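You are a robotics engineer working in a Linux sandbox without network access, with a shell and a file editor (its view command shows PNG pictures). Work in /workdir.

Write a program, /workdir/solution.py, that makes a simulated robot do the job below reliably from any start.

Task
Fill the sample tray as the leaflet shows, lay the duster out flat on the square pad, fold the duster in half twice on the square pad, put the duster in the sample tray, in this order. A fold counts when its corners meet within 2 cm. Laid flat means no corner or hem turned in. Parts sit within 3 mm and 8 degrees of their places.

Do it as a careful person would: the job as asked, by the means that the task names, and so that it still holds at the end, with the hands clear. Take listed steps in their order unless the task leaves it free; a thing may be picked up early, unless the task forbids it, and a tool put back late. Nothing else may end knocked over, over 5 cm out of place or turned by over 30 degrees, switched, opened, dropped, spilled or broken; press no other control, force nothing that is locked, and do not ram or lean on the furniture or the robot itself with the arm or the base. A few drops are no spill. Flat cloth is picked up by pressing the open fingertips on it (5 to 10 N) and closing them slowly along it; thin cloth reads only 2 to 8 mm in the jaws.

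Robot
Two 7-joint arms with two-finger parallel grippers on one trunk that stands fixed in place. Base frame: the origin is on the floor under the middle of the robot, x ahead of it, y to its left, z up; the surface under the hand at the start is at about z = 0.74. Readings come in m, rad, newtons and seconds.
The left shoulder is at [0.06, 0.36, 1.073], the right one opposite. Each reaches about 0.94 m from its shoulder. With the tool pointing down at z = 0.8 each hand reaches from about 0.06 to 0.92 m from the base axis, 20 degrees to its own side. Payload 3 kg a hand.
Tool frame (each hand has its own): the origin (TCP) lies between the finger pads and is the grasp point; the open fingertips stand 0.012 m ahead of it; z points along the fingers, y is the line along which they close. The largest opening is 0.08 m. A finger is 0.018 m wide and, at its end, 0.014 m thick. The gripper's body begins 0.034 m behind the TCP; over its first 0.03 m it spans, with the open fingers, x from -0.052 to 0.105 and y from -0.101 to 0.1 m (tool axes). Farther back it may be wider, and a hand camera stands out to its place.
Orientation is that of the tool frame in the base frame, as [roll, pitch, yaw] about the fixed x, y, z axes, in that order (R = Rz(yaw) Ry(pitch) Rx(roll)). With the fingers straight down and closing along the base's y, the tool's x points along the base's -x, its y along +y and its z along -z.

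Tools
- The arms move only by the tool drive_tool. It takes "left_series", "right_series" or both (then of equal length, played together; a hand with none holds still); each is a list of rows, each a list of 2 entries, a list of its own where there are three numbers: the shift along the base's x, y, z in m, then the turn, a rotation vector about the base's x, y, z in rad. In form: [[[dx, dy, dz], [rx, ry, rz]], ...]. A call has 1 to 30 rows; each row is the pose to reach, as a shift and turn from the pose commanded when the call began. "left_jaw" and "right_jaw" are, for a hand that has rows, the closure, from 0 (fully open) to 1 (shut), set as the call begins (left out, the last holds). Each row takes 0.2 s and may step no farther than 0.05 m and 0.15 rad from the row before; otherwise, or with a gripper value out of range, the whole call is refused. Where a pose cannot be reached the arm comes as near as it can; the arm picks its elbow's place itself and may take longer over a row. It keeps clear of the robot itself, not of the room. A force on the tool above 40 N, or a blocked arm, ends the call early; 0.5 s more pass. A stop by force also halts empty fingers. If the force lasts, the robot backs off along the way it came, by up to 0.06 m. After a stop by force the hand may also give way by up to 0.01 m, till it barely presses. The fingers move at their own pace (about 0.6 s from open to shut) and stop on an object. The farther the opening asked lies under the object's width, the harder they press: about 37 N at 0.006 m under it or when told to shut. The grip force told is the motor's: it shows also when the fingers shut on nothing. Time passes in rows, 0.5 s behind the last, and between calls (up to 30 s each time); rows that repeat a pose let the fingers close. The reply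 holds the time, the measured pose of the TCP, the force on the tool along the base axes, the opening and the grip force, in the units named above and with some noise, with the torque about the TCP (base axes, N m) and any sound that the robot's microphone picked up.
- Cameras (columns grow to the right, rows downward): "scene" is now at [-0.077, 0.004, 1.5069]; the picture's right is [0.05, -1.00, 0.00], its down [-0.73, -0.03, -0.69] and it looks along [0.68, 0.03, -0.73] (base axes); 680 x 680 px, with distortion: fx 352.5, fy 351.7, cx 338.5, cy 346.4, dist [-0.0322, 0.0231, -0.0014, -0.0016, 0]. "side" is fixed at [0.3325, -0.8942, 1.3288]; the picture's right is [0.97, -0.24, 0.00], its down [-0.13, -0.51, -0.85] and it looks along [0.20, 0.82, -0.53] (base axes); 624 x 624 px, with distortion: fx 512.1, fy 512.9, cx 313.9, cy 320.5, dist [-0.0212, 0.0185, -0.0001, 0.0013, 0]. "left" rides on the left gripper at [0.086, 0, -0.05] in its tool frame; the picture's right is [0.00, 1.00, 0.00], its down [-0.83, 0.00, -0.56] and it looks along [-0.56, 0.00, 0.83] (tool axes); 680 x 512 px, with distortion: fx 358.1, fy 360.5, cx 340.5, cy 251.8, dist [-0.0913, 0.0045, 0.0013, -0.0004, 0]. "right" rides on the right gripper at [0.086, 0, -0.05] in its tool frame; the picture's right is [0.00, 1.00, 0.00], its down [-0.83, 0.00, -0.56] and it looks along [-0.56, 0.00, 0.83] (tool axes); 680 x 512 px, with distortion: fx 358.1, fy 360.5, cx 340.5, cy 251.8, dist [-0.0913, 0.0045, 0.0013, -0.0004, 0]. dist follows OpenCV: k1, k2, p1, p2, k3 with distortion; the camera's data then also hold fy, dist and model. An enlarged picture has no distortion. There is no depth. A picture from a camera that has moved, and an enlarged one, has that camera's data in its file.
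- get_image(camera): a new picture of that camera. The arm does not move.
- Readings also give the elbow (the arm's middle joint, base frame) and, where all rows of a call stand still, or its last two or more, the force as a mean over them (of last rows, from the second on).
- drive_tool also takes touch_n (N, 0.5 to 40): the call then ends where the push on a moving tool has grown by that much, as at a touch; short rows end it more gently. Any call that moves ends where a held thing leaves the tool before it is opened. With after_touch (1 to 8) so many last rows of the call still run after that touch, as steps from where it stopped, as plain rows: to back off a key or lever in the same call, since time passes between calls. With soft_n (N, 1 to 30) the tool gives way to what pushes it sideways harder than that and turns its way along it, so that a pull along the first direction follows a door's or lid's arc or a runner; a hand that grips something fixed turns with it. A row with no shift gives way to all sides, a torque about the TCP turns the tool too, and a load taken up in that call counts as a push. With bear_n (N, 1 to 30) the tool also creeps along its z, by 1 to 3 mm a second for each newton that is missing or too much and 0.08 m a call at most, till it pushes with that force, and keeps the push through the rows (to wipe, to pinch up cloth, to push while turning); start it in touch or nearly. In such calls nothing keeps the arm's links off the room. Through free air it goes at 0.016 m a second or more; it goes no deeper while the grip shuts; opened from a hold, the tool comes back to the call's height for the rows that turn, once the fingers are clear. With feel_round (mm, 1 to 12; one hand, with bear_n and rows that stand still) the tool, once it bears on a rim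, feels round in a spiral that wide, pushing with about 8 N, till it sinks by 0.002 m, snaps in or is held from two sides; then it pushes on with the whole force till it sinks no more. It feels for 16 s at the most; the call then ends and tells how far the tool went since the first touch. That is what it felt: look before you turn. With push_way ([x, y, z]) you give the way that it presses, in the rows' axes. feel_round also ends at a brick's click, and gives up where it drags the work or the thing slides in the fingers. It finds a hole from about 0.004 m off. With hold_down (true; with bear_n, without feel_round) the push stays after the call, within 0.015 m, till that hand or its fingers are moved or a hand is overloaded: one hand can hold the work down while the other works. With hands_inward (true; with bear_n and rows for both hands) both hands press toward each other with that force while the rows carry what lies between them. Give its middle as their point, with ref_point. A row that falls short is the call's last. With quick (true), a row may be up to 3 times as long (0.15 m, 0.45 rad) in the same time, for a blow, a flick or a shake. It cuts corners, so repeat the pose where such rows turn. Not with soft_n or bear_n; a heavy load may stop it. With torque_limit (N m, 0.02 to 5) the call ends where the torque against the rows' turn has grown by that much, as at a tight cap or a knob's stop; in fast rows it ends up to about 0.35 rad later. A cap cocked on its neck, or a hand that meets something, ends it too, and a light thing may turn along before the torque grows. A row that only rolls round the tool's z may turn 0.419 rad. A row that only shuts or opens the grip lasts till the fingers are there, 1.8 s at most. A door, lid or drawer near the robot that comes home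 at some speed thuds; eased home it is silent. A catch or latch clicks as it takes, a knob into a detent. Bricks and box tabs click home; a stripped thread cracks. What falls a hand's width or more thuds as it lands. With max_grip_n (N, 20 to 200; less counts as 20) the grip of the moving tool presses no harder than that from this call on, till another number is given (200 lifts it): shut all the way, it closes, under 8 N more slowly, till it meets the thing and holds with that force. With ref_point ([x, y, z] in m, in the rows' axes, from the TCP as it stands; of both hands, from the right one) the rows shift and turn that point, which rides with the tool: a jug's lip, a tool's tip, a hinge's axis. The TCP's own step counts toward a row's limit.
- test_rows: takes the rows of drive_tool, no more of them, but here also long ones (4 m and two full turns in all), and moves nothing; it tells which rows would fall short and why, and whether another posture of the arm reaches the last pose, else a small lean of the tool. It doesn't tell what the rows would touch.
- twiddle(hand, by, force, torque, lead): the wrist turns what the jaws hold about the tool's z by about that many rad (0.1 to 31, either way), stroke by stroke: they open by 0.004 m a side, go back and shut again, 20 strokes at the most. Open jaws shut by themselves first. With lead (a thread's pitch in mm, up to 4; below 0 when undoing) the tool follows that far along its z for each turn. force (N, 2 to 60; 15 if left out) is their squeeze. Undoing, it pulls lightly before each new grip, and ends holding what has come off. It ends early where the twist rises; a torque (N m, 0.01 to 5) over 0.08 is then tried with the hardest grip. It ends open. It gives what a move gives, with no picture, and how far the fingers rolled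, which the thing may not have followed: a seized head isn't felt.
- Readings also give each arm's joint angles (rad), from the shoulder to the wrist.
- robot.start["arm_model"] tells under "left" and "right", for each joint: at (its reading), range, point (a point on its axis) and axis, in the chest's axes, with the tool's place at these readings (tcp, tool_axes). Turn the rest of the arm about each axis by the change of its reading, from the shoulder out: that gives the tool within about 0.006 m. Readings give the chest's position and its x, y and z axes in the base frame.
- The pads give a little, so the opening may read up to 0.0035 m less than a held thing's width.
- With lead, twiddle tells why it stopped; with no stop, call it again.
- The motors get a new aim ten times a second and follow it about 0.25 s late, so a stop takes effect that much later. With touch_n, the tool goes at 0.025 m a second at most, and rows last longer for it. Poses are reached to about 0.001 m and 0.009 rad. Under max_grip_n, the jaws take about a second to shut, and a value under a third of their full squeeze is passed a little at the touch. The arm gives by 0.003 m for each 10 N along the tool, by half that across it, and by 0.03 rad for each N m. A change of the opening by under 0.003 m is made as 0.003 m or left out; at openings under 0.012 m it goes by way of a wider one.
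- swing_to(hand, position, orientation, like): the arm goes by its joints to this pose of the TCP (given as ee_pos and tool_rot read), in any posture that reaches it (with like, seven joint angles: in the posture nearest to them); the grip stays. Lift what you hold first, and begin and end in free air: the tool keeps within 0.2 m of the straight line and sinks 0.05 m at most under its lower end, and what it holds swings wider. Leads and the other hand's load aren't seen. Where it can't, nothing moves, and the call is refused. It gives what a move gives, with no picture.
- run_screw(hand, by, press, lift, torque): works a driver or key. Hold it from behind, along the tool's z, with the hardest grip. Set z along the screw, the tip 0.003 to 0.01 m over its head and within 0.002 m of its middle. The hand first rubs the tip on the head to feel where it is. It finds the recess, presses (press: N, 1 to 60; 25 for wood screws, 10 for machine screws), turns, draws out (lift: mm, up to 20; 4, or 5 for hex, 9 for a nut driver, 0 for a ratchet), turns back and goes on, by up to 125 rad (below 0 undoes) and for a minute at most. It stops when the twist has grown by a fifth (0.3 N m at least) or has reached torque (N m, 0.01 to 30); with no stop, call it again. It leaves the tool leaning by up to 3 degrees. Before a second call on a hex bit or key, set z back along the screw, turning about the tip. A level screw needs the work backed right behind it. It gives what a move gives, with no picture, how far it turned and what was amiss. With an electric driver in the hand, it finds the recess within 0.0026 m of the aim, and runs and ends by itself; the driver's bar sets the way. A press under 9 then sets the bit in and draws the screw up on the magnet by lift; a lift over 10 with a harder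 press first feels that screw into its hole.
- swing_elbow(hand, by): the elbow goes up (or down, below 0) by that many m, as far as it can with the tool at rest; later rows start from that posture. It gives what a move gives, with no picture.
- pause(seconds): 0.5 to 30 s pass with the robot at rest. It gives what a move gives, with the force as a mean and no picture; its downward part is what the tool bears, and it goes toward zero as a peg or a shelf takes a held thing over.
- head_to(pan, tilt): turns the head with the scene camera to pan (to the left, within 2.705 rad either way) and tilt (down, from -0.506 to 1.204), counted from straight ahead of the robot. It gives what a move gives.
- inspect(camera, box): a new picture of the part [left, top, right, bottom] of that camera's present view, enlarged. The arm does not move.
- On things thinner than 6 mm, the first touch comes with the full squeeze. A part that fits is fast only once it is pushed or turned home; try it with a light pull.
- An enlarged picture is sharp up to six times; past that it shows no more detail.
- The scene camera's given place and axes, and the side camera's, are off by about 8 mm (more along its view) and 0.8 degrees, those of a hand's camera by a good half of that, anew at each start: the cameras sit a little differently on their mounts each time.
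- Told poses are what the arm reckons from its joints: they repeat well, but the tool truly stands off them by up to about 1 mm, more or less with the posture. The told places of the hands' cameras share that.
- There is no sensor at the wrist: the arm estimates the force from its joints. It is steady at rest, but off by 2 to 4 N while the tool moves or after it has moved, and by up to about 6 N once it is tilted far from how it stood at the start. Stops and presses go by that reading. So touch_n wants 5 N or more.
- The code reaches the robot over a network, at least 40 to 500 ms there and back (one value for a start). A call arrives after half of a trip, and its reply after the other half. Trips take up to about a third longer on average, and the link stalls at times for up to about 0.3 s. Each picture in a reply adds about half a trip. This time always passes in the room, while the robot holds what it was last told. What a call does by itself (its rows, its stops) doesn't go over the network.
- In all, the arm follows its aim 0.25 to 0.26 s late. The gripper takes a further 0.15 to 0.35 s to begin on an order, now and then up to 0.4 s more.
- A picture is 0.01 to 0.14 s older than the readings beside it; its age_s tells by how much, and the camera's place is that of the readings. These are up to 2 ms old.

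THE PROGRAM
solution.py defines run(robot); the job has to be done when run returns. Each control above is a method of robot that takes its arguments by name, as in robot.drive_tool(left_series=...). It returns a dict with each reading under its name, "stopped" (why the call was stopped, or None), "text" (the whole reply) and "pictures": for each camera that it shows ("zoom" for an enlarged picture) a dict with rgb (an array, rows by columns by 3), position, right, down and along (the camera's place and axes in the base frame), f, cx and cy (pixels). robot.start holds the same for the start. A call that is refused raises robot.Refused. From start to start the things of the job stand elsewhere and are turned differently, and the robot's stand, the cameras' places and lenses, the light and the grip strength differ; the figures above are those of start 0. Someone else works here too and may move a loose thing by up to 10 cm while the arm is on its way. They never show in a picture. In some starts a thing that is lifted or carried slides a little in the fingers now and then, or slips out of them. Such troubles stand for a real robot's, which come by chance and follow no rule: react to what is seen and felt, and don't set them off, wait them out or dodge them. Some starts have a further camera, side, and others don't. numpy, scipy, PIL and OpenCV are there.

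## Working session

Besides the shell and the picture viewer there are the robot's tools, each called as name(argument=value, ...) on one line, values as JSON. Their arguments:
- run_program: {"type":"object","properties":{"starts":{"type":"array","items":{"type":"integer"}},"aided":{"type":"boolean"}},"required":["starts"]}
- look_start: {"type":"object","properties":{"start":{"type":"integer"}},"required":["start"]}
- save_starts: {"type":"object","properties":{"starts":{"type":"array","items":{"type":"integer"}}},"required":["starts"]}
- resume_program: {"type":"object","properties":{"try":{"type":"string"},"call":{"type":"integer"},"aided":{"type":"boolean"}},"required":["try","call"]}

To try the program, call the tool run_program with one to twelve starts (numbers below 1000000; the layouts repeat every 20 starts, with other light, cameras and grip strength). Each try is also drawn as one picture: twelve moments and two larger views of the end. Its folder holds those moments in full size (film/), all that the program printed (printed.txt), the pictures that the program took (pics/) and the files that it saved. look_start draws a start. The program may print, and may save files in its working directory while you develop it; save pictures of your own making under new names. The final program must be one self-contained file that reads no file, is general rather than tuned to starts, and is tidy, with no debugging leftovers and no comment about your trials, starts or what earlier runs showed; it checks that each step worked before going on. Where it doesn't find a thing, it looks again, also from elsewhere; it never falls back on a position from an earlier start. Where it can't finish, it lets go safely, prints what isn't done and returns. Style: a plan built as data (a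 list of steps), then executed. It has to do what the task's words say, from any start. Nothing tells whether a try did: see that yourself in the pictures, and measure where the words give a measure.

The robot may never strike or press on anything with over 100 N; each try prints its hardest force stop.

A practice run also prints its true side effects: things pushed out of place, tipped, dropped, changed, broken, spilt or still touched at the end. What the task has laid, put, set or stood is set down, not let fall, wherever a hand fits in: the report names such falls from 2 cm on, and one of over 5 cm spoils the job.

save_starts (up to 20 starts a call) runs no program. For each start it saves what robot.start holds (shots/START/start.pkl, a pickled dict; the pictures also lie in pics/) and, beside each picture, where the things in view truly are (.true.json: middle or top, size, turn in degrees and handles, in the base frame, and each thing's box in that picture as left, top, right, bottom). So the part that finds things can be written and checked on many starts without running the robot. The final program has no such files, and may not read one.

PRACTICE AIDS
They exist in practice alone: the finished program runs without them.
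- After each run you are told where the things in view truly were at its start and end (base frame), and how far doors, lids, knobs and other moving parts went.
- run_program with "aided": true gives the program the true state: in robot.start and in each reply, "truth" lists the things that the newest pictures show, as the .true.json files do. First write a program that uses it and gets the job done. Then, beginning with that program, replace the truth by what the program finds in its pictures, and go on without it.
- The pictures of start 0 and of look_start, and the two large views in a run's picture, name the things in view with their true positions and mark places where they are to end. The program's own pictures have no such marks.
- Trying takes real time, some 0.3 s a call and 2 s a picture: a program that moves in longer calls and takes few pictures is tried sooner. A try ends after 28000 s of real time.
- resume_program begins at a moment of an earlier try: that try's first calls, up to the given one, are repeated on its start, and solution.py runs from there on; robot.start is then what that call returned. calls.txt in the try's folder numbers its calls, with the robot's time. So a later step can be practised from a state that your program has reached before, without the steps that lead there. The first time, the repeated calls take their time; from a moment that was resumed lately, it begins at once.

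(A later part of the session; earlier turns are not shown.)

run_program(starts=[200,201,202,203,204,205,206,207,208,209,210,211], aided=false)

```text
start 200: the program ran to its end; ended at 636 s after 384 calls; force stops 0; side effects: none; picture: runs/072_start200/film.png
truly, at the start (base frame, m): gold sample reflector middle [0.425, -0.36, 0.754], turned -36.0 degrees; white sample reflector middle [0.524, -0.363, 0.754], turned -172.0 degrees; silver sample reflector middle [0.629, -0.298, 0.754], turned -92.0 degrees; brown sample reflector middle [0.779, -0.441, 0.754], turned -75.0 degrees; black sample reflector middle [0.79, -0.361, 0.754], turned -107.0 degrees; blue sample lens middle [0.815, -0.209, 0.751], turned 6.0 degrees; pink sample lens middle [0.667, -0.404, 0.751], turned 147.0 degrees; red sample lens middle [0.707, -0.334, 0.751], turned 170.0 degrees; purple sample lens middle [0.43, -0.475, 0.751], turned 30.0 degrees; yellow sample lens middle [0.508, -0.426, 0.751], turned 78.0 degrees; green sample lens middle [0.795, -0.297, 0.751], turned 84.0 degrees; duster middle [0.693, 0.518, 0.754], its own corners [[0.64, 0.593, 0.741], [0.629, 0.509, 0.741], [0.766, 0.445, 0.742], [0.812, 0.573, 0.741]], 36% lying open; square pad top [0.6, 0.225, 0.742], turned -90.0 degrees; sample tray top [0.666, -0.11, 0.745], turned -90.0 degrees; sample tray middle [0.6, -0.11, 0.754], turned -90.0 degrees
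truly, at the end (base frame, m): gold sample reflector middle [0.524, -0.058, 0.759], turned -37.0 degrees; white sample reflector middle [0.525, -0.163, 0.759], turned -171.0 degrees; silver sample reflector middle [0.524, -0.005, 0.759], turned -92.0 degrees; brown sample reflector middle [0.524, -0.215, 0.759], turned -75.0 degrees; black sample reflector middle [0.525, -0.11, 0.759], turned -107.0 degrees; blue sample lens middle [0.466, -0.133, 0.756], turned 82.0 degrees; pink sample lens middle [0.465, -0.177, 0.756], turned 147.0 degrees; red sample lens middle [0.465, 0.0, 0.756], turned 169.0 degrees; purple sample lens middle [0.465, -0.22, 0.756], turned 29.0 degrees; yellow sample lens middle [0.465, -0.045, 0.756], turned 78.0 degrees; green sample lens middle [0.465, -0.088, 0.756], turned 83.0 degrees; duster middle [0.666, -0.131, 0.75], its own corners [[0.704, -0.054, 0.746], [0.705, -0.054, 0.753], [0.71, -0.048, 0.751], [0.708, -0.051, 0.746]], 25% lying open; square pad top [0.6, 0.225, 0.742], turned -90.0 degrees; sample tray top [0.667, -0.11, 0.745], turned -90.0 degrees
At 0 s: find the tray, the pad and the leaflet.
At 4 s: measure the tray.
At 20 s: measure the leaflet.
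At 24 s: find the parts.
At 32 s: seat the copper reflector.
At 52 s: seat the white reflector.
At 72 s: seat the black reflector.
At 92 s: seat the gold reflector.
At 112 s: seat the silver reflector.
At 142 s: seat the purple lens.
At 163 s: seat the pink lens.
At 183 s: seat the blue lens.
At 205 s: seat the green lens.
At 225 s: seat the yellow lens.
At 246 s: seat the red lens.
At 268 s: check the filled tray.
At 273 s: measure the pad.
At 290 s: lay the duster flat on the pad.
At 455 s: fold the duster in half.
At 499 s: check the first fold.
The corners meet within 11 mm.
At 516 s: fold the duster in half again.
At 559 s: check the second fold.
The corners meet within 16 mm.
At 570 s: put the duster in the tray.
At 596 s: settle the duster in the tray.
The corners meet within 7 mm.
The job is done.

start 201: the program ran to its end; ended at 3025 s after 1683 calls; force stops 10, the hardest at 40 N; side effects: none; picture: runs/072_start201/film.png
truly, at the start (base frame, m): gold sample reflector middle [0.341, -0.322, 0.754], turned -174.0 degrees; white sample reflector middle [0.451, -0.336, 0.754], turned 88.0 degrees; silver sample reflector middle [0.64, -0.443, 0.754], turned 44.0 degrees; brown sample reflector middle [0.504, -0.482, 0.754], turned 103.0 degrees; black sample reflector middle [0.69, -0.352, 0.754], turned 105.0 degrees; blue sample lens middle [0.579, -0.446, 0.751], turned -49.0 degrees; pink sample lens middle [0.524, -0.355, 0.751], turned 136.0 degrees; red sample lens middle [0.4, -0.471, 0.751], turned 146.0 degrees; purple sample lens middle [0.599, -0.296, 0.751], turned -114.0 degrees; yellow sample lens middle [0.534, -0.3, 0.751], turned -91.0 degrees; green sample lens middle [0.709, -0.179, 0.751], turned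 -37.0 degrees; duster middle [0.49, 0.508, 0.754], its own corners [[0.47, 0.59, 0.741], [0.415, 0.528, 0.741], [0.545, 0.42, 0.743], [0.608, 0.482, 0.741]], 36% lying open; square pad top [0.5, 0.225, 0.742], turned -90.0 degrees; sample tray top [0.566, -0.11, 0.745], turned -90.0 degrees; sample tray middle [0.5, -0.11, 0.754], turned -90.0 degrees; sample tray leaflet middle [0.85, -0.162, 0.873], turned -90.0 degrees
truly, at the end (base frame, m): gold sample reflector middle [0.424, -0.059, 0.759], turned -143.0 degrees; white sample reflector middle [0.424, -0.163, 0.759], turned 88.0 degrees; silver sample reflector middle [0.425, -0.005, 0.759], turned 44.0 degrees; brown sample reflector middle [0.425, -0.213, 0.759], turned 102.0 degrees; black sample reflector middle [0.424, -0.111, 0.759], turned 161.0 degrees; blue sample lens middle [0.365, -0.131, 0.756], turned -49.0 degrees; pink sample lens middle [0.365, -0.176, 0.756], turned 135.0 degrees; red sample lens middle [0.365, 0.0, 0.756], turned 146.0 degrees; purple sample lens middle [0.366, -0.22, 0.756], turned -113.0 degrees; yellow sample lens middle [0.365, -0.044, 0.756], turned -91.0 degrees; green sample lens middle [0.364, -0.089, 0.756], turned 52.0 degrees; duster middle [0.525, 0.23, 0.745], its own corners [[0.655, 0.367, 0.748], [0.394, 0.352, 0.744], [0.395, 0.092, 0.748], [0.655, 0.108, 0.747]], 94% lying open; square pad top [0.5, 0.225, 0.742], turned -90.0 degrees; sample tray top [0.567, -0.11, 0.745], turned -90.0 degrees; folded blue t-shirt middle [0.549, 0.873, 0.769], turned -89.0 degrees; folded blue t-shirt middle [0.556, 0.876, 0.749], turned -91.0 degrees
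At 0 s: find the tray, the pad and the leaflet.
At 5 s: measure the tray.
At 22 s: measure the leaflet.
At 26 s: find the parts.
At 34 s: seat the copper reflector.
At 54 s: seat the white reflector.
At 80 s: seat the black reflector.
At 99 s: seat the gold reflector.
At 118 s: seat the silver reflector.
At 138 s: seat the purple lens.
At 163 s: seat the pink lens.
At 187 s: seat the blue lens.
At 206 s: seat the green lens.
At 231 s: seat the yellow lens.
At 249 s: seat the red lens.
At 270 s: check the filled tray.
At 275 s: measure the pad.
At 291 s: lay the duster flat on the pad.
At 503 s: fold the duster in half.
At 542 s: check the first fold.
The corners meet within 9 mm.
At 556 s: fold the duster in half again.
At 596 s: check the second fold.
The corners meet within 11 mm.
At 613 s: put the duster in the tray.
At 642 s: settle the duster in the tray.
Could not settle the duster in the tray: the corners are 18 mm apart.
At 670 s: lay the duster flat on the pad.
At 1069 s: fold the duster in half.
At 1110 s: check the first fold.
Could not check the first fold: the corners are 25 mm apart.
At 1180 s: lay the duster flat on the pad.
At 1560 s: fold the duster in half.
At 1601 s: check the first fold.
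The corners meet within 15 mm.
At 1616 s: fold the duster in half again.
At 1655 s: check the second fold.
Could not check the second fold: the corners are 27 mm apart.
At 1672 s: lay the duster flat on the pad.
Could not lay the duster flat on the pad: it will not lie flat.
At 3018 s: lay the duster flat on the pad.
Could not lay the duster flat on the pad: it will not lie flat.
At 3023 s: lay the duster flat on the pad.
Could not lay the duster flat on the pad: it will not lie flat.
Not done: lay the duster flat on the pad; fold the duster in half; check the first fold; fold the duster in half again; check the second fold; put the duster in the tray; settle the duster in the tray.

start 202: the program ran to its end; ended at 2278 s after 1323 calls; force stops 3, the hardest at 40 N; side effects: none; picture: runs/072_start202/film.png
truly, at the start (base frame, m): gold sample reflector middle [0.539, -0.476, 0.754], turned -6.0 degrees; white sample reflector middle [0.646, -0.527, 0.754], turned 93.0 degrees; silver sample reflector middle [0.682, -0.46, 0.754], turned 156.0 degrees; brown sample reflector middle [0.566, -0.406, 0.754], turned 7.0 degrees; black sample reflector middle [0.762, -0.51, 0.754], turned 175.0 degrees; blue sample lens middle [0.435, -0.469, 0.751], turned 5.0 degrees; pink sample lens middle [0.504, -0.555, 0.751], turned -31.0 degrees; red sample lens middle [0.651, -0.597, 0.751], turned 165.0 degrees; purple sample lens middle [0.754, -0.396, 0.751], turned -12.0 degrees; yellow sample lens middle [0.442, -0.559, 0.751], turned 164.0 degrees; green sample lens middle [0.702, -0.572, 0.751], turned 26.0 degrees; duster middle [0.624, 0.401, 0.755], its own corners [[0.551, 0.478, 0.741], [0.566, 0.385, 0.741], [0.704, 0.328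, 0.742], [0.696, 0.498, 0.741]], 36% lying open; square pad top [0.55, 0.125, 0.742], turned -90.0 degrees; sample tray top [0.617, -0.21, 0.745], turned -90.0 degrees; sample tray middle [0.55, -0.21, 0.754], turned -90.0 degrees; sample tray leaflet middle [0.87, -0.14, 0.873], turned -81.0 degrees
truly, at the end (base frame, m): gold sample reflector middle [0.474, -0.158, 0.759], turned -7.0 degrees; white sample reflector middle [0.474, -0.261, 0.759], turned 94.0 degrees; silver sample reflector middle [0.475, -0.105, 0.759], turned 157.0 degrees; brown sample reflector middle [0.474, -0.313, 0.759], turned 9.0 degrees; black sample reflector middle [0.475, -0.21, 0.759], turned 175.0 degrees; blue sample lens middle [0.415, -0.232, 0.756], turned 6.0 degrees; pink sample lens middle [0.416, -0.276, 0.756], turned -31.0 degrees; red sample lens middle [0.415, -0.101, 0.756], turned 166.0 degrees; purple sample lens middle [0.416, -0.32, 0.756], turned 15.0 degrees; yellow sample lens middle [0.415, -0.143, 0.756], turned 165.0 degrees; green sample lens middle [0.415, -0.188, 0.756], turned 8.0 degrees; duster middle [0.615, -0.229, 0.751], its own corners [[0.661, -0.151, 0.758], [0.658, -0.151, 0.751], [0.651, -0.149, 0.746], [0.658, -0.152, 0.748]], 25% lying open; square pad top [0.55, 0.125, 0.742], turned -90.0 degrees; sample tray top [0.617, -0.21, 0.745], turned -90.0 degrees; folded blue t-shirt middle [0.598, 0.773, 0.769], turned -89.0 degrees; strap box middle [0.35, 0.855, 0.751], turned -95.0 degrees
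At 0 s: find the tray, the pad and the leaflet.
At 4 s: measure the tray.
At 20 s: measure the leaflet.
At 24 s: find the parts.
At 31 s: seat the copper reflector.
At 60 s: seat the white reflector.
At 89 s: seat the black reflector.
At 115 s: seat the gold reflector.
At 135 s: seat the silver reflector.
At 161 s: seat the purple lens.
At 184 s: seat the pink lens.
At 204 s: seat the blue lens.
At 228 s: seat the green lens.
At 249 s: seat the yellow lens.
At 276 s: seat the red lens.
At 297 s: check the filled tray.
At 302 s: measure the pad.
At 317 s: lay the duster flat on the pad.
Trying anew, as the pinch did not take the cloth.
Trying anew, as the duster slipped or the hands were stopped.
Trying anew, as the duster slipped or the hands were stopped.
At 700 s: fold the duster in half.
At 752 s: check the first fold.
Could not check the first fold: the corners are 24 mm apart.
At 823 s: lay the duster flat on the pad.
At 881 s: fold the duster in half.
At 924 s: check the first fold.
The corners meet within 11 mm.
At 939 s: fold the duster in half again.
At 982 s: check the second fold.
The corners meet within 20 mm.
At 994 s: put the duster in the tray.
At 1028 s: settle the duster in the tray.
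Could not settle the duster in the tray: the corners are 21 mm apart.
At 1056 s: lay the duster flat on the pad.
At 1448 s: fold the duster in half.
At 1488 s: check the first fold.
The corners meet within 11 mm.
At 1503 s: fold the duster in half again.
At 1544 s: check the second fold.
Could not check the second fold: the corners are 22 mm apart.
At 1554 s: lay the duster flat on the pad.
At 2105 s: fold the duster in half.
At 2146 s: check the first fold.
The corners meet within 16 mm.
At 2159 s: fold the duster in half again.
At 2202 s: check the second fold.
The corners meet within 14 mm.
At 2213 s: put the duster in the tray.
At 2244 s: settle the duster in the tray.
The corners meet within 10 mm.
The job is done.

start 203: the program ran to its end; ended at 984 s after 591 calls; force stops 0; side effects: none; picture: runs/072_start203/film.png
truly, at the start (base frame, m): gold sample reflector middle [0.486, -0.447, 0.754], turned -140.0 degrees; white sample reflector middle [0.514, -0.619, 0.754], turned 155.0 degrees; silver sample reflector middle [0.61, -0.456, 0.754], turned 102.0 degrees; brown sample reflector middle [0.707, -0.509, 0.754], turned -25.0 degrees; black sample reflector middle [0.908, -0.576, 0.754], turned -153.0 degrees; blue sample lens middle [0.523, -0.508, 0.751], turned -23.0 degrees; pink sample lens middle [0.554, -0.45, 0.751], turned -90.0 degrees; red sample lens middle [0.431, -0.515, 0.751], turned -137.0 degrees; purple sample lens middle [0.615, -0.526, 0.751], turned -101.0 degrees; yellow sample lens middle [0.789, -0.503, 0.751], turned 169.0 degrees; green sample lens middle [0.634, -0.589, 0.751], turned 126.0 degrees; duster middle [0.604, 0.394, 0.754], its own corners [[0.561, 0.469, 0.741], [0.535,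 0.389, 0.741], [0.667, 0.304, 0.741], [0.645, 0.385, 0.759]], 34% lying open; square pad top [0.6, 0.075, 0.742], turned -90.0 degrees; sample tray top [0.667, -0.26, 0.745], turned -90.0 degrees; sample tray middle [0.6, -0.26, 0.754], turned -90.0 degrees
truly, at the end (base frame, m): gold sample reflector middle [0.524, -0.208, 0.759], turned -139.0 degrees; white sample reflector middle [0.524, -0.311, 0.759], turned 155.0 degrees; silver sample reflector middle [0.524, -0.155, 0.759], turned 102.0 degrees; brown sample reflector middle [0.525, -0.364, 0.759], turned -25.0 degrees; black sample reflector middle [0.524, -0.259, 0.759], turned 102.0 degrees; blue sample lens middle [0.465, -0.282, 0.756], turned -22.0 degrees; pink sample lens middle [0.466, -0.325, 0.756], turned -90.0 degrees; red sample lens middle [0.465, -0.149, 0.756], turned -136.0 degrees; purple sample lens middle [0.465, -0.37, 0.756], turned -102.0 degrees; yellow sample lens middle [0.466, -0.193, 0.756], turned 167.0 degrees; green sample lens middle [0.465, -0.238, 0.756], turned 127.0 degrees; duster middle [0.669, -0.276, 0.751], its own corners [[0.71, -0.196, 0.747], [0.701, -0.205, 0.748], [0.711, -0.197, 0.757], [0.714, -0.208, 0.761]], 24% lying open; square pad top [0.6, 0.075, 0.742], turned -90.0 degrees; sample tray top [0.667, -0.26, 0.745], turned -90.0 degrees; strap box middle [0.4, 0.805, 0.751], turned -95.0 degrees; folded blue t-shirt middle [0.648, 0.723, 0.769], turned -89.0 degrees
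At 0 s: find the tray, the pad and the leaflet.
At 5 s: measure the tray.
At 22 s: measure the leaflet.
At 26 s: find the parts.
At 32 s: seat the copper reflector.
At 52 s: seat the white reflector.
At 71 s: seat the black reflector.
At 114 s: seat the gold reflector.
At 133 s: seat the silver reflector.
At 152 s: seat the purple lens.
At 170 s: seat the pink lens.
At 188 s: seat the blue lens.
At 205 s: seat the green lens.
At 231 s: seat the yellow lens.
At 251 s: seat the red lens.
At 270 s: check the filled tray.
At 275 s: measure the pad.
At 292 s: lay the duster flat on the pad.
At 812 s: fold the duster in half.
At 852 s: check the first fold.
The corners meet within 11 mm.
At 868 s: fold the duster in half again.
At 911 s: check the second fold.
The corners meet within 11 mm.
At 921 s: put the duster in the tray.
At 950 s: settle the duster in the tray.
The corners meet within 12 mm.
The job is done.

start 204: the program ran to its end; ended at 1942 s after 961 calls; force stops 2, the hardest at 40 N; side effects: none; picture: runs/072_start204/film.png
truly, at the start (base frame, m): gold sample reflector middle [0.467, -0.598, 0.754], turned 18.0 degrees; white sample reflector middle [0.519, -0.444, 0.754], turned 56.0 degrees; silver sample reflector middle [0.6, -0.529, 0.754], turned -172.0 degrees; brown sample reflector middle [0.811, -0.596, 0.754], turned -89.0 degrees; black sample reflector middle [0.677, -0.451, 0.754], turned 96.0 degrees; blue sample lens middle [0.601, -0.454, 0.751], turned -30.0 degrees; pink sample lens middle [0.587, -0.636, 0.751], turned -44.0 degrees; red sample lens middle [0.666, -0.517, 0.751], turned -114.0 degrees; purple sample lens middle [0.804, -0.455, 0.751], turned -56.0 degrees; yellow sample lens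 middle [0.757, -0.507, 0.751], turned -74.0 degrees; green sample lens middle [0.744, -0.442, 0.751], turned 13.0 degrees; duster middle [0.691, 0.379, 0.756], its own corners [[0.671, 0.45, 0.741], [0.63, 0.377, 0.741], [0.721, 0.273, 0.741], [0.817, 0.39, 0.741]], 30% lying open; square pad top [0.6, 0.075, 0.742], turned -90.0 degrees; sample tray top [0.666, -0.26, 0.745], turned -90.0 degrees; sample tray middle [0.6, -0.26, 0.754], turned -90.0 degrees; sample tray leaflet middle [0.949, -0.224, 0.873], turned -93.0 degrees
truly, at the end (base frame, m): gold sample reflector middle [0.524, -0.209, 0.759], turned 18.0 degrees; white sample reflector middle [0.524, -0.313, 0.759], turned 55.0 degrees; silver sample reflector middle [0.524, -0.156, 0.759], turned -171.0 degrees; brown sample reflector middle [0.524, -0.364, 0.759], turned -90.0 degrees; black sample reflector middle [0.524, -0.26, 0.759], turned 96.0 degrees; blue sample lens middle [0.465, -0.283, 0.756], turned -13.0 degrees; pink sample lens middle [0.465, -0.326, 0.756], turned -44.0 degrees; red sample lens middle [0.466, -0.15, 0.756], turned -113.0 degrees; purple sample lens middle [0.465, -0.37, 0.756], turned -26.0 degrees; yellow sample lens middle [0.466, -0.194, 0.756], turned -75.0 degrees; green sample lens middle [0.465, -0.239, 0.756], turned 13.0 degrees; duster middle [0.676, -0.286, 0.751], its own corners [[0.726, -0.217, 0.746], [0.723, -0.214, 0.75], [0.719, -0.213, 0.754], [0.721, -0.214, 0.758]], 24% lying open; square pad top [0.6, 0.075, 0.742], turned -90.0 degrees; sample tray top [0.667, -0.26, 0.745], turned -90.0 degrees; strap box middle [0.4, 0.805, 0.751], turned -95.0 degrees; folded blue t-shirt middle [0.649, 0.723, 0.769], turned -89.0 degrees
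At 0 s: find the tray, the pad and the leaflet.
At 5 s: measure the tray.
At 23 s: measure the leaflet.
At 27 s: find the parts.
At 35 s: seat the copper reflector.
At 60 s: seat the white reflector.
At 80 s: seat the black reflector.
At 102 s: seat the gold reflector.
At 126 s: seat the silver reflector.
At 160 s: seat the purple lens.
At 183 s: seat the pink lens.
At 204 s: seat the blue lens.
At 225 s: seat the green lens.
At 247 s: seat the yellow lens.
At 270 s: seat the red lens.
At 293 s: check the filled tray.
At 298 s: measure the pad.
At 318 s: lay the duster flat on the pad.
At 1740 s: fold the duster in half.
At 1788 s: check the first fold.
The corners meet within 13 mm.
At 1813 s: fold the duster in half again.
At 1859 s: check the second fold.
The corners meet within 17 mm.
At 1872 s: put the duster in the tray.
At 1905 s: settle the duster in the tray.
The corners meet within 10 mm.
The job is done.

start 205: the program ran to its end; ended at 832 s after 508 calls; force stops 0; side effects: none; picture: runs/072_start205/film.png
truly, at the start (base frame, m): gold sample reflector middle [0.662, -0.368, 0.754], turned -24.0 degrees; white sample reflector middle [0.563, -0.459, 0.754], turned 171.0 degrees; silver sample reflector middle [0.473, -0.375, 0.754], turned 46.0 degrees; brown sample reflector middle [0.493, -0.476, 0.754], turned -20.0 degrees; black sample reflector middle [0.553, -0.37, 0.754], turned -75.0 degrees; blue sample lens middle [0.527, -0.556, 0.751], turned 13.0 degrees; pink sample lens middle [0.312, -0.359, 0.751], turned 172.0 degrees; red sample lens middle [0.409, -0.382, 0.751], turned -80.0 degrees; purple sample lens middle [0.414, -0.431, 0.751], turned 4.0 degrees; yellow sample lens middle [0.585, -0.535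, 0.751], turned -35.0 degrees; green sample lens middle [0.732, -0.387, 0.751], turned -2.0 degrees; duster middle [0.439, 0.455, 0.754], its own corners [[0.385, 0.525, 0.741], [0.364, 0.448, 0.741], [0.515, 0.386, 0.741], [0.49, 0.529, 0.741]], 39% lying open; square pad top [0.45, 0.175, 0.742], turned -90.0 degrees; sample tray top [0.516, -0.16, 0.745], turned -90.0 degrees; sample tray middle [0.45, -0.16, 0.754], turned -90.0 degrees; sample tray leaflet middle [0.78, -0.095, 0.873], turned -102.0 degrees
truly, at the end (base frame, m): gold sample reflector middle [0.374, -0.108, 0.759], turned -23.0 degrees; white sample reflector middle [0.374, -0.213, 0.759], turned 171.0 degrees; silver sample reflector middle [0.375, -0.056, 0.759], turned 46.0 degrees; brown sample reflector middle [0.375, -0.265, 0.759], turned -15.0 degrees; black sample reflector middle [0.373, -0.16, 0.759], turned -75.0 degrees; blue sample lens middle [0.315, -0.183, 0.756], turned 13.0 degrees; pink sample lens middle [0.316, -0.226, 0.756], turned -136.0 degrees; red sample lens middle [0.315, -0.051, 0.756], turned -78.0 degrees; purple sample lens middle [0.314, -0.271, 0.756], turned -41.0 degrees; yellow sample lens middle [0.315, -0.094, 0.756], turned -36.0 degrees; green sample lens middle [0.315, -0.138, 0.756], turned -2.0 degrees; duster middle [0.524, -0.185, 0.751], its own corners [[0.574, -0.108, 0.746], [0.568, -0.11, 0.75], [0.582, -0.117, 0.75], [0.582, -0.123, 0.752]], 25% lying open; square pad top [0.45, 0.175, 0.742], turned -90.0 degrees; sample tray top [0.517, -0.16, 0.745], turned -90.0 degrees; folded blue t-shirt middle [0.499, 0.823, 0.769], turned -89.0 degrees; folded blue t-shirt middle [0.506, 0.826, 0.749], turned -91.0 degrees
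At 0 s: find the tray, the pad and the leaflet.
At 4 s: measure the tray.
At 20 s: measure the leaflet.
At 24 s: find the parts.
At 32 s: seat the copper reflector.
Could not seat the copper reflector: it does not go into its hole.
At 108 s: find the parts.
At 115 s: seat the copper reflector.
At 135 s: seat the white reflector.
At 157 s: seat the black reflector.
At 177 s: seat the gold reflector.
At 199 s: seat the silver reflector.
At 220 s: seat the purple lens.
At 239 s: seat the pink lens.
At 282 s: seat the blue lens.
At 303 s: seat the green lens.
At 326 s: seat the yellow lens.
At 349 s: seat the red lens.
At 372 s: check the filled tray.
At 377 s: measure the pad.
At 394 s: lay the duster flat on the pad.
At 642 s: fold the duster in half.
At 684 s: check the first fold.
The corners meet within 12 mm.
At 703 s: fold the duster in half again.
At 746 s: check the second fold.
The corners meet within 12 mm.
At 763 s: put the duster in the tray.
At 796 s: settle the duster in the tray.
The corners meet within 16 mm.
The job is done.

start 206: the program ran to its end; ended at 3017 s after 1578 calls; force stops 5, the hardest at 40 N; side effects: none; picture: runs/072_start206/film.png
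truly, at the start (base frame, m): gold sample reflector middle [0.518, -0.546, 0.754], turned -168.0 degrees; white sample reflector middle [0.45, -0.338, 0.754], turned -7.0 degrees; silver sample reflector middle [0.53, -0.448, 0.754], turned 41.0 degrees; brown sample reflector middle [0.663, -0.53, 0.754], turned 33.0 degrees; black sample reflector middle [0.694, -0.38, 0.754], turned -6.0 degrees; blue sample lens middle [0.427, -0.431, 0.751], turned -57.0 degrees; pink sample lens middle [0.531, -0.363, 0.751], turned -107.0 degrees; red sample lens middle [0.339, -0.449, 0.751], turned -4.0 degrees; purple sample lens middle [0.354, -0.385, 0.751], turned 97.0 degrees; yellow sample lens middle [0.388, -0.337, 0.751], turned -97.0 degrees; green sample lens middle [0.605, -0.384, 0.751], turned 66.0 degrees; duster middle [0.594, 0.476, 0.753], its own corners [[0.541, 0.538, 0.741], [0.518, 0.456, 0.742], [0.675, 0.396, 0.741], [0.636, 0.491, 0.748]], 39% lying open; square pad top [0.5, 0.175, 0.742], turned -90.0 degrees; sample tray top [0.566, -0.16, 0.745], turned -90.0 degrees; sample tray middle [0.5, -0.16, 0.754], turned -90.0 degrees; sample tray leaflet middle [0.856, -0.18, 0.873], turned -86.0 degrees
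truly, at the end (base frame, m): gold sample reflector middle [0.423, -0.108, 0.759], turned -167.0 degrees; white sample reflector middle [0.424, -0.213, 0.759], turned -8.0 degrees; silver sample reflector middle [0.423, -0.056, 0.759], turned 41.0 degrees; brown sample reflector middle [0.424, -0.264, 0.759], turned 32.0 degrees; black sample reflector middle [0.424, -0.16, 0.759], turned -6.0 degrees; blue sample lens middle [0.365, -0.182, 0.756], turned -57.0 degrees; pink sample lens middle [0.365, -0.225, 0.756], turned -107.0 degrees; red sample lens middle [0.365, -0.051, 0.756], turned -19.0 degrees; purple sample lens middle [0.364, -0.271, 0.756], turned 82.0 degrees; yellow sample lens middle [0.365, -0.094, 0.756], turned -98.0 degrees; green sample lens middle [0.365, -0.138, 0.756], turned 66.0 degrees; duster middle [0.518, 0.176, 0.745], its own corners [[0.652, 0.302, 0.743], [0.641, 0.055, 0.743], [0.384, 0.045, 0.743], [0.398, 0.297, 0.746]], 94% lying open; square pad top [0.5, 0.175, 0.742], turned -90.0 degrees; sample tray top [0.567, -0.16, 0.745], turned -90.0 degrees; folded blue t-shirt middle [0.549, 0.823, 0.769], turned -89.0 degrees; folded blue t-shirt middle [0.556, 0.826, 0.749], turned -91.0 degrees
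At 0 s: find the tray, the pad and the leaflet.
At 5 s: measure the tray.
At 20 s: measure the leaflet.
At 24 s: find the parts.
At 32 s: seat the copper reflector.
At 53 s: seat the white reflector.
At 71 s: seat the black reflector.
At 91 s: seat the gold reflector.
At 110 s: seat the silver reflector.
At 130 s: seat the purple lens.
At 148 s: seat the pink lens.
At 166 s: seat the blue lens.
At 186 s: seat the green lens.
At 204 s: seat the yellow lens.
At 222 s: seat the red lens.
At 241 s: check the filled tray.
At 246 s: measure the pad.
At 262 s: lay the duster flat on the pad.
At 529 s: fold the duster in half.
At 567 s: check the first fold.
The corners meet within 8 mm.
At 585 s: fold the duster in half again.
At 628 s: check the second fold.
Could not check the second fold: it does not lie folded on the pad.
At 636 s: lay the duster flat on the pad.
At 1013 s: fold the duster in half.
At 1051 s: check the first fold.
Could not check the first fold: it does not lie folded on the pad.
At 1056 s: lay the duster flat on the pad.
At 1421 s: fold the duster in half.
At 1463 s: check the first fold.
Could not check the first fold: the corners are 17 mm apart.
At 1531 s: lay the duster flat on the pad.
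Could not lay the duster flat on the pad: it will not lie flat.
At 3007 s: lay the duster flat on the pad.
Could not lay the duster flat on the pad: it will not lie flat.
At 3016 s: lay the duster flat on the pad.
Could not lay the duster flat on the pad: it will not lie flat.
Not done: lay the duster flat on the pad; fold the duster in half; check the first fold; fold the duster in half again; check the second fold; put the duster in the tray; settle the duster in the tray.

start 207: the program ran to its end; ended at 2663 s after 1452 calls; force stops 1, the hardest at 40 N; side effects: none; picture: runs/072_start207/film.png
truly, at the start (base frame, m): gold sample reflector middle [0.659, -0.483, 0.754], turned -38.0 degrees; white sample reflector middle [0.581, -0.412, 0.754], turned -178.0 degrees; silver sample reflector middle [0.67, -0.411, 0.754], turned 2.0 degrees; brown sample reflector middle [0.752, -0.504, 0.754], turned -116.0 degrees; black sample reflector middle [0.772, -0.576, 0.754], turned 33.0 degrees; blue sample lens middle [0.861, -0.372, 0.751], turned -32.0 degrees; pink sample lens middle [0.536, -0.612, 0.751], turned 116.0 degrees; red sample lens middle [0.488, -0.448, 0.751], turned 12.0 degrees; purple sample lens middle [0.726, -0.4, 0.751], turned 127.0 degrees; yellow sample lens middle [0.526, -0.539, 0.751], turned 51.0 degrees; green sample lens middle [0.822, -0.47, 0.751], turned -4.0 degrees; duster middle [0.685, 0.425, 0.755], its own corners [[0.637, 0.495, 0.741], [0.615, 0.421, 0.741], [0.773, 0.329, 0.741], [0.798, 0.502, 0.742]], 45% lying open; square pad top [0.65, 0.125, 0.742], turned -90.0 degrees; sample tray top [0.717, -0.21, 0.745], turned -90.0 degrees; sample tray middle [0.65, -0.21, 0.754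], turned -90.0 degrees
truly, at the end (base frame, m): gold sample reflector middle [0.574, -0.158, 0.759], turned -38.0 degrees; white sample reflector middle [0.575, -0.261, 0.759], turned -178.0 degrees; silver sample reflector middle [0.574, -0.105, 0.759], turned 16.0 degrees; brown sample reflector middle [0.574, -0.313, 0.759], turned -116.0 degrees; black sample reflector middle [0.574, -0.21, 0.759], turned 34.0 degrees; blue sample lens middle [0.516, -0.232, 0.756], turned 27.0 degrees; pink sample lens middle [0.515, -0.276, 0.756], turned 115.0 degrees; red sample lens middle [0.515, -0.101, 0.756], turned 12.0 degrees; purple sample lens middle [0.515, -0.32, 0.756], turned 127.0 degrees; yellow sample lens middle [0.515, -0.144, 0.756], turned 50.0 degrees; green sample lens middle [0.515, -0.188, 0.756], turned -4.0 degrees; duster middle [0.719, -0.227, 0.751], its own corners [[0.767, -0.158, 0.76], [0.762, -0.155, 0.759], [0.764, -0.151, 0.752], [0.773, -0.152, 0.753]], 25% lying open; square pad top [0.65, 0.125, 0.742], turned -90.0 degrees; sample tray top [0.717, -0.21, 0.745], turned -90.0 degrees; strap box middle [0.45, 0.855, 0.751], turned -95.0 degrees; folded blue t-shirt middle [0.698, 0.773, 0.769], turned -89.0 degrees
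At 0 s: find the tray, the pad and the leaflet.
At 5 s: measure the tray.
At 21 s: measure the leaflet.
At 25 s: find the parts.
At 34 s: seat the copper reflector.
At 57 s: seat the white reflector.
At 75 s: seat the black reflector.
At 97 s: seat the gold reflector.
At 124 s: seat the silver reflector.
At 143 s: seat the purple lens.
At 162 s: seat the pink lens.
At 182 s: seat the blue lens.
At 210 s: seat the green lens.
At 230 s: seat the yellow lens.
At 252 s: seat the red lens.
At 272 s: check the filled tray.
At 276 s: measure the pad.
At 294 s: lay the duster flat on the pad.
At 445 s: fold the duster in half.
At 494 s: check the first fold.
The corners meet within 15 mm.
At 510 s: fold the duster in half again.
At 553 s: check the second fold.
The corners meet within 16 mm.
At 564 s: put the duster in the tray.
At 593 s: settle the duster in the tray.
Could not settle the duster in the tray: the corners are 21 mm apart.
At 618 s: lay the duster flat on the pad.
Trying anew, as the pinch did not take the cloth.
At 1518 s: fold the duster in half.
At 1559 s: check the first fold.
Could not check the first fold: the corners are 20 mm apart.
At 1630 s: lay the duster flat on the pad.
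At 1698 s: fold the duster in half.
At 1740 s: check the first fold.
The corners meet within 17 mm.
At 1756 s: fold the duster in half again.
At 1799 s: check the second fold.
Could not check the second fold: the corners are 21 mm apart.
At 1810 s: lay the duster flat on the pad.
At 2484 s: fold the duster in half.
At 2525 s: check the first fold.
The corners meet within 11 mm.
At 2542 s: fold the duster in half again.
At 2586 s: check the second fold.
The corners meet within 12 mm.
At 2599 s: put the duster in the tray.
At 2628 s: settle the duster in the tray.
The corners meet within 9 mm.
The job is done.

start 208: the program ran to its end; ended at 1069 s after 696 calls; force stops 1, the hardest at 40 N; side effects: none; picture: runs/072_start208/film.png
truly, at the start (base frame, m): gold sample reflector middle [0.54, -0.456, 0.754], turned 112.0 degrees; white sample reflector middle [0.57, -0.535, 0.754], turned -15.0 degrees; silver sample reflector middle [0.784, -0.476, 0.754], turned -99.0 degrees; brown sample reflector middle [0.46, -0.578, 0.754], turned -107.0 degrees; black sample reflector middle [0.72, -0.458, 0.754], turned 15.0 degrees; blue sample lens middle [0.507, -0.513, 0.751], turned -179.0 degrees; pink sample lens middle [0.472, -0.462, 0.751], turned 83.0 degrees; red sample lens middle [0.663, -0.521, 0.751], turned -85.0 degrees; purple sample lens middle [0.656, -0.471, 0.751], turned 98.0 degrees; yellow sample lens middle [0.811, -0.597, 0.751], turned 148.0 degrees; green sample lens middle [0.808, -0.351, 0.751], turned -125.0 degrees; duster middle [0.608, 0.391, 0.755], its own corners [[0.565, 0.457, 0.741], [0.535, 0.385, 0.741], [0.658, 0.295, 0.742], [0.633, 0.411, 0.758]], 37% lying open; square pad top [0.6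, 0.075, 0.742], turned -90.0 degrees; sample tray top [0.666, -0.26, 0.745], turned -90.0 degrees; sample tray middle [0.6, -0.26, 0.754], turned -90.0 degrees
truly, at the end (base frame, m): gold sample reflector middle [0.524, -0.208, 0.759], turned 112.0 degrees; white sample reflector middle [0.524, -0.312, 0.759], turned -15.0 degrees; silver sample reflector middle [0.525, -0.156, 0.759], turned -69.0 degrees; brown sample reflector middle [0.525, -0.364, 0.759], turned -107.0 degrees; black sample reflector middle [0.524, -0.26, 0.759], turned 16.0 degrees; blue sample lens middle [0.465, -0.283, 0.756], turned -179.0 degrees; pink sample lens middle [0.465, -0.326, 0.756], turned 82.0 degrees; red sample lens middle [0.465, -0.151, 0.756], turned -85.0 degrees; purple sample lens middle [0.465, -0.37, 0.756], turned 99.0 degrees; yellow sample lens middle [0.464, -0.194, 0.756], turned 134.0 degrees; green sample lens middle [0.464, -0.239, 0.756], turned -36.0 degrees; duster middle [0.671, -0.28, 0.751], its own corners [[0.702, -0.202, 0.748], [0.714, -0.2, 0.755], [0.715, -0.202, 0.759], [0.715, -0.205, 0.746]], 25% lying open; square pad top [0.6, 0.075, 0.742], turned -90.0 degrees; sample tray top [0.667, -0.26, 0.745], turned -90.0 degrees; strap box middle [0.4, 0.805, 0.751], turned -95.0 degrees; folded blue t-shirt middle [0.649, 0.723, 0.769], turned -89.0 degrees
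At 0 s: find the tray, the pad and the leaflet.
At 4 s: measure the tray.
At 19 s: measure the leaflet.
At 23 s: find the parts.
At 29 s: seat the copper reflector.
At 48 s: seat the white reflector.
At 65 s: seat the black reflector.
At 83 s: seat the gold reflector.
At 101 s: seat the silver reflector.
At 120 s: seat the purple lens.
At 137 s: seat the pink lens.
At 154 s: seat the blue lens.
At 171 s: seat the green lens.
At 213 s: seat the yellow lens.
At 233 s: seat the red lens.
At 252 s: check the filled tray.
At 256 s: measure the pad.
At 273 s: lay the duster flat on the pad.
At 894 s: fold the duster in half.
At 936 s: check the first fold.
The corners meet within 14 mm.
At 951 s: fold the duster in half again.
At 992 s: check the second fold.
The corners meet within 16 mm.
At 1003 s: put the duster in the tray.
At 1036 s: settle the duster in the tray.
The corners meet within 7 mm.
The job is done.

start 209: the program ran to its end; ended at 587 s after 358 calls; force stops 0; side effects: none; picture: runs/072_start209/film.png
truly, at the start (base frame, m): gold sample reflector middle [0.403, -0.516, 0.754], turned 93.0 degrees; white sample reflector middle [0.588, -0.691, 0.754], turned 176.0 degrees; silver sample reflector middle [0.64, -0.62, 0.754], turned -170.0 degrees; brown sample reflector middle [0.352, -0.6, 0.754], turned -20.0 degrees; black sample reflector middle [0.592, -0.52, 0.754], turned -40.0 degrees; blue sample lens middle [0.444, -0.597, 0.751], turned -105.0 degrees; pink sample lens middle [0.464, -0.529, 0.751], turned -118.0 degrees; red sample lens middle [0.425, -0.712, 0.751], turned 39.0 degrees; purple sample lens middle [0.662, -0.501, 0.751], turned 139.0 degrees; yellow sample lens middle [0.525, -0.718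, 0.751], turned -156.0 degrees; green sample lens middle [0.677, -0.557, 0.751], turned 18.0 degrees; duster middle [0.541, 0.327, 0.756], its own corners [[0.516, 0.395, 0.741], [0.475, 0.328, 0.742], [0.597, 0.248, 0.741], [0.651, 0.41, 0.745]], 37% lying open; square pad top [0.5, 0.025, 0.742], turned -90.0 degrees; sample tray top [0.567, -0.31, 0.745], turned -90.0 degrees; sample tray middle [0.5, -0.31, 0.754], turned -90.0 degrees; sample tray leaflet middle [0.854, -0.266, 0.873], turned -96.0 degrees
truly, at the end (base frame, m): gold sample reflector middle [0.424, -0.258, 0.759], turned 92.0 degrees; white sample reflector middle [0.425, -0.361, 0.759], turned 176.0 degrees; silver sample reflector middle [0.424, -0.206, 0.759], turned -170.0 degrees; brown sample reflector middle [0.425, -0.414, 0.759], turned -19.0 degrees; black sample reflector middle [0.424, -0.309, 0.759], turned -40.0 degrees; blue sample lens middle [0.364, -0.333, 0.756], turned -105.0 degrees; pink sample lens middle [0.365, -0.376, 0.756], turned -123.0 degrees; red sample lens middle [0.365, -0.201, 0.756], turned 40.0 degrees; purple sample lens middle [0.365, -0.421, 0.756], turned 139.0 degrees; yellow sample lens middle [0.365, -0.243, 0.756], turned -157.0 degrees; green sample lens middle [0.365, -0.289, 0.756], turned 15.0 degrees; duster middle [0.575, -0.336, 0.75], its own corners [[0.623, -0.261, 0.746], [0.624, -0.264, 0.754], [0.622, -0.259, 0.754], [0.624, -0.263, 0.752]], 24% lying open; square pad top [0.5, 0.025, 0.742], turned -90.0 degrees; sample tray top [0.567, -0.31, 0.745], turned -90.0 degrees; folded blue t-shirt middle [0.548, 0.673, 0.769], turned -89.0 degrees; strap box middle [0.3, 0.755, 0.751], turned -95.0 degrees
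At 0 s: find the tray, the pad and the leaflet.
At 6 s: measure the tray.
At 22 s: measure the leaflet.
At 27 s: find the parts.
At 37 s: seat the copper reflector.
At 65 s: seat the white reflector.
At 87 s: seat the black reflector.
At 108 s: seat the gold reflector.
At 127 s: seat the silver reflector.
At 149 s: seat the purple lens.
At 169 s: seat the pink lens.
At 188 s: seat the blue lens.
At 207 s: seat the green lens.
At 229 s: seat the yellow lens.
At 252 s: seat the red lens.
At 273 s: check the filled tray.
At 278 s: measure the pad.
At 296 s: lay the duster flat on the pad.
At 411 s: fold the duster in half.
At 453 s: check the first fold.
The corners meet within 10 mm.
At 467 s: fold the duster in half again.
At 509 s: check the second fold.
The corners meet within 14 mm.
At 520 s: put the duster in the tray.
At 551 s: settle the duster in the tray.
The corners meet within 6 mm.
The job is done.

start 210: the program ran to its end; ended at 1336 s after 748 calls; force stops 10, the hardest at 40 N; side effects: none; picture: runs/072_start210/film.png
truly, at the start (base frame, m): gold sample reflector middle [0.471, -0.571, 0.754], turned 68.0 degrees; white sample reflector middle [0.452, -0.386, 0.754], turned -6.0 degrees; silver sample reflector middle [0.486, -0.483, 0.754], turned -15.0 degrees; brown sample reflector middle [0.573, -0.569, 0.754], turned -80.0 degrees; black sample reflector middle [0.526, -0.41, 0.754], turned 75.0 degrees; blue sample lens middle [0.393, -0.5, 0.751], turned -168.0 degrees; pink sample lens middle [0.712, -0.486, 0.751], turned -154.0 degrees; red sample lens middle [0.284, -0.575, 0.751], turned 152.0 degrees; purple sample lens middle [0.621, -0.484, 0.751], turned -177.0 degrees; yellow sample lens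 middle [0.309, -0.458, 0.751], turned -21.0 degrees; green sample lens middle [0.378, -0.438, 0.751], turned 17.0 degrees; duster middle [0.503, 0.403, 0.757], its own corners [[0.461, 0.494, 0.741], [0.445, 0.395, 0.741], [0.584, 0.317, 0.741], [0.595, 0.478, 0.741]], 35% lying open; square pad top [0.45, 0.125, 0.742], turned -90.0 degrees; sample tray top [0.517, -0.21, 0.745], turned -90.0 degrees; sample tray middle [0.45, -0.21, 0.754], turned -90.0 degrees; sample tray leaflet middle [0.782, -0.198, 0.873], turned -101.0 degrees
truly, at the end (base frame, m): gold sample reflector middle [0.373, -0.158, 0.759], turned 70.0 degrees; white sample reflector middle [0.374, -0.261, 0.759], turned -7.0 degrees; silver sample reflector middle [0.374, -0.106, 0.759], turned -15.0 degrees; brown sample reflector middle [0.374, -0.314, 0.759], turned -80.0 degrees; black sample reflector middle [0.374, -0.209, 0.759], turned 74.0 degrees; blue sample lens middle [0.315, -0.231, 0.756], turned 178.0 degrees; pink sample lens middle [0.315, -0.276, 0.756], turned -169.0 degrees; red sample lens middle [0.315, -0.1, 0.756], turned 152.0 degrees; purple sample lens middle [0.316, -0.32, 0.756], turned 124.0 degrees; yellow sample lens middle [0.316, -0.143, 0.756], turned -67.0 degrees; green sample lens middle [0.316, -0.189, 0.756], turned 17.0 degrees; duster middle [0.516, -0.225, 0.751], its own corners [[0.554, -0.139, 0.75], [0.553, -0.142, 0.751], [0.554, -0.148, 0.756], [0.554, -0.152, 0.757]], 24% lying open; square pad top [0.45, 0.125, 0.742], turned -90.0 degrees; sample tray top [0.517, -0.21, 0.745], turned -90.0 degrees; folded blue t-shirt middle [0.498, 0.773, 0.769], turned -89.0 degrees; folded blue t-shirt middle [0.505, 0.776, 0.749], turned -91.0 degrees
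At 0 s: find the tray, the pad and the leaflet.
At 4 s: measure the tray.
At 20 s: measure the leaflet.
At 24 s: find the parts.
At 31 s: seat the copper reflector.
At 52 s: seat the white reflector.
At 71 s: seat the black reflector.
At 92 s: seat the gold reflector.
At 114 s: seat the silver reflector.
At 142 s: seat the purple lens.
At 163 s: seat the pink lens.
At 184 s: seat the blue lens.
At 203 s: seat the green lens.
At 228 s: seat the yellow lens.
At 247 s: seat the red lens.
At 269 s: check the filled tray.
At 274 s: measure the pad.
At 291 s: lay the duster flat on the pad.
Trying anew, as the duster slipped or the hands were stopped.
At 600 s: fold the duster in half.
At 639 s: check the first fold.
The corners meet within 16 mm.
At 652 s: fold the duster in half again.
At 695 s: check the second fold.
Could not check the second fold: the corners are 23 mm apart.
At 710 s: lay the duster flat on the pad.
At 1158 s: fold the duster in half.
At 1196 s: check the first fold.
The corners meet within 11 mm.
At 1209 s: fold the duster in half again.
At 1255 s: check the second fold.
The corners meet within 11 mm.
At 1270 s: put the duster in the tray.
At 1299 s: settle the duster in the tray.
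The corners meet within 13 mm.
The job is done.

start 211: the program ran to its end; ended at 1131 s after 553 calls; force stops 0; side effects: none; picture: runs/072_start211/film.png
truly, at the start (base frame, m): gold sample reflector middle [0.49, -0.545, 0.754], turned 99.0 degrees; white sample reflector middle [0.678, -0.72, 0.754], turned 157.0 degrees; silver sample reflector middle [0.561, -0.74, 0.754], turned 34.0 degrees; brown sample reflector middle [0.769, -0.7, 0.754], turned -94.0 degrees; black sample reflector middle [0.641, -0.634, 0.754], turned -49.0 degrees; blue sample lens middle [0.528, -0.605, 0.751], turned 145.0 degrees; pink sample lens middle [0.433, -0.588, 0.751], turned 96.0 degrees; red sample lens middle [0.449, -0.643, 0.751], turned 15.0 degrees; purple sample lens middle [0.622, -0.568, 0.751], turned 154.0 degrees; yellow sample lens middle [0.7, -0.64, 0.751], turned -108.0 degrees; green sample lens middle [0.455, -0.699, 0.751], turned -101.0 degrees; duster middle [0.574, 0.249, 0.753], its own corners [[0.523, 0.324, 0.741], [0.504, 0.244, 0.741], [0.651, 0.176, 0.741], [0.681, 0.311, 0.741]], 39% lying open; square pad top [0.6, -0.025, 0.742], turned -90.0 degrees; sample tray top [0.667, -0.36, 0.745], turned -90.0 degrees; sample tray middle [0.6, -0.36, 0.754], turned -90.0 degrees
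truly, at the end (base frame, m): gold sample reflector middle [0.524, -0.308, 0.759], turned 102.0 degrees; white sample reflector middle [0.524, -0.412, 0.759], turned 158.0 degrees; silver sample reflector middle [0.525, -0.256, 0.759], turned 35.0 degrees; brown sample reflector middle [0.524, -0.464, 0.759], turned -94.0 degrees; black sample reflector middle [0.524, -0.359, 0.759], turned -47.0 degrees; blue sample lens middle [0.465, -0.382, 0.756], turned 145.0 degrees; pink sample lens middle [0.465, -0.426, 0.756], turned 97.0 degrees; red sample lens middle [0.465, -0.25, 0.756], turned 15.0 degrees; purple sample lens middle [0.465, -0.47, 0.756], turned 154.0 degrees; yellow sample lens middle [0.465, -0.295, 0.756], turned -107.0 degrees; green sample lens middle [0.465, -0.339, 0.756], turned -102.0 degrees; duster middle [0.667, -0.376, 0.751], its own corners [[0.714, -0.292, 0.754], [0.711, -0.298, 0.755], [0.699, -0.297, 0.761], [0.712, -0.307, 0.757]], 26% lying open; square pad top [0.6, -0.025, 0.742], turned -90.0 degrees; sample tray top [0.667, -0.36, 0.745], turned -90.0 degrees; strap box middle [0.4, 0.705, 0.751], turned -95.0 degrees; red tub middle [0.4, 0.792, 0.758], turned -90.0 degrees
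At 0 s: find the tray, the pad and the leaflet.
At 6 s: measure the tray.
At 26 s: measure the leaflet.
At 31 s: find the parts.
At 41 s: seat the copper reflector.
At 67 s: seat the white reflector.
At 92 s: seat the black reflector.
At 117 s: seat the gold reflector.
At 148 s: seat the silver reflector.
At 176 s: seat the purple lens.
At 200 s: seat the pink lens.
At 222 s: seat the blue lens.
At 248 s: seat the green lens.
At 273 s: seat the yellow lens.
At 298 s: seat the red lens.
At 323 s: check the filled tray.
At 329 s: measure the pad.
At 350 s: lay the duster flat on the pad.
At 515 s: fold the duster in half.
At 565 s: check the first fold.
The corners meet within 9 mm.
At 581 s: fold the duster in half again.
At 632 s: check the second fold.
Could not check the second fold: the corners are 19 mm apart.
At 645 s: lay the duster flat on the pad.
At 928 s: fold the duster in half.
At 978 s: check the first fold.
The corners meet within 8 mm.
At 994 s: fold the duster in half again.
At 1044 s: check the second fold.
The corners meet within 19 mm.
At 1057 s: put the duster in the tray.
At 1093 s: settle the duster in the tray.
The corners meet within 18 mm.
The job is done.
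```

```bash
cd /workdir; cmp solution.py dev/final_1135.py && echo same; ls runs | tail -14; ls runs/072_start201 runs/072_start201/pics | head -30
```

```text
same
071_start169
071_start173
072_start200
072_start201
072_start202
072_start203
072_start204
072_start205
072_start206
072_start207
072_start208
072_start209
072_start210
072_start211
runs/072_start201:
calls.txt
film
film.png
pics
printed.txt
solution.py

runs/072_start201/pics:
000_left.json
000_left.png
000_right.json
000_right.png
000_scene.json
000_scene.png
000_side.json
000_side.png
003_scene.json
003_scene.png
006_right.json
006_right.png
008_right.json
008_right.png
011_right.json
011_right.png
013_right.json
013_right.png
016_right.json
016_right.png
018_right.json
```

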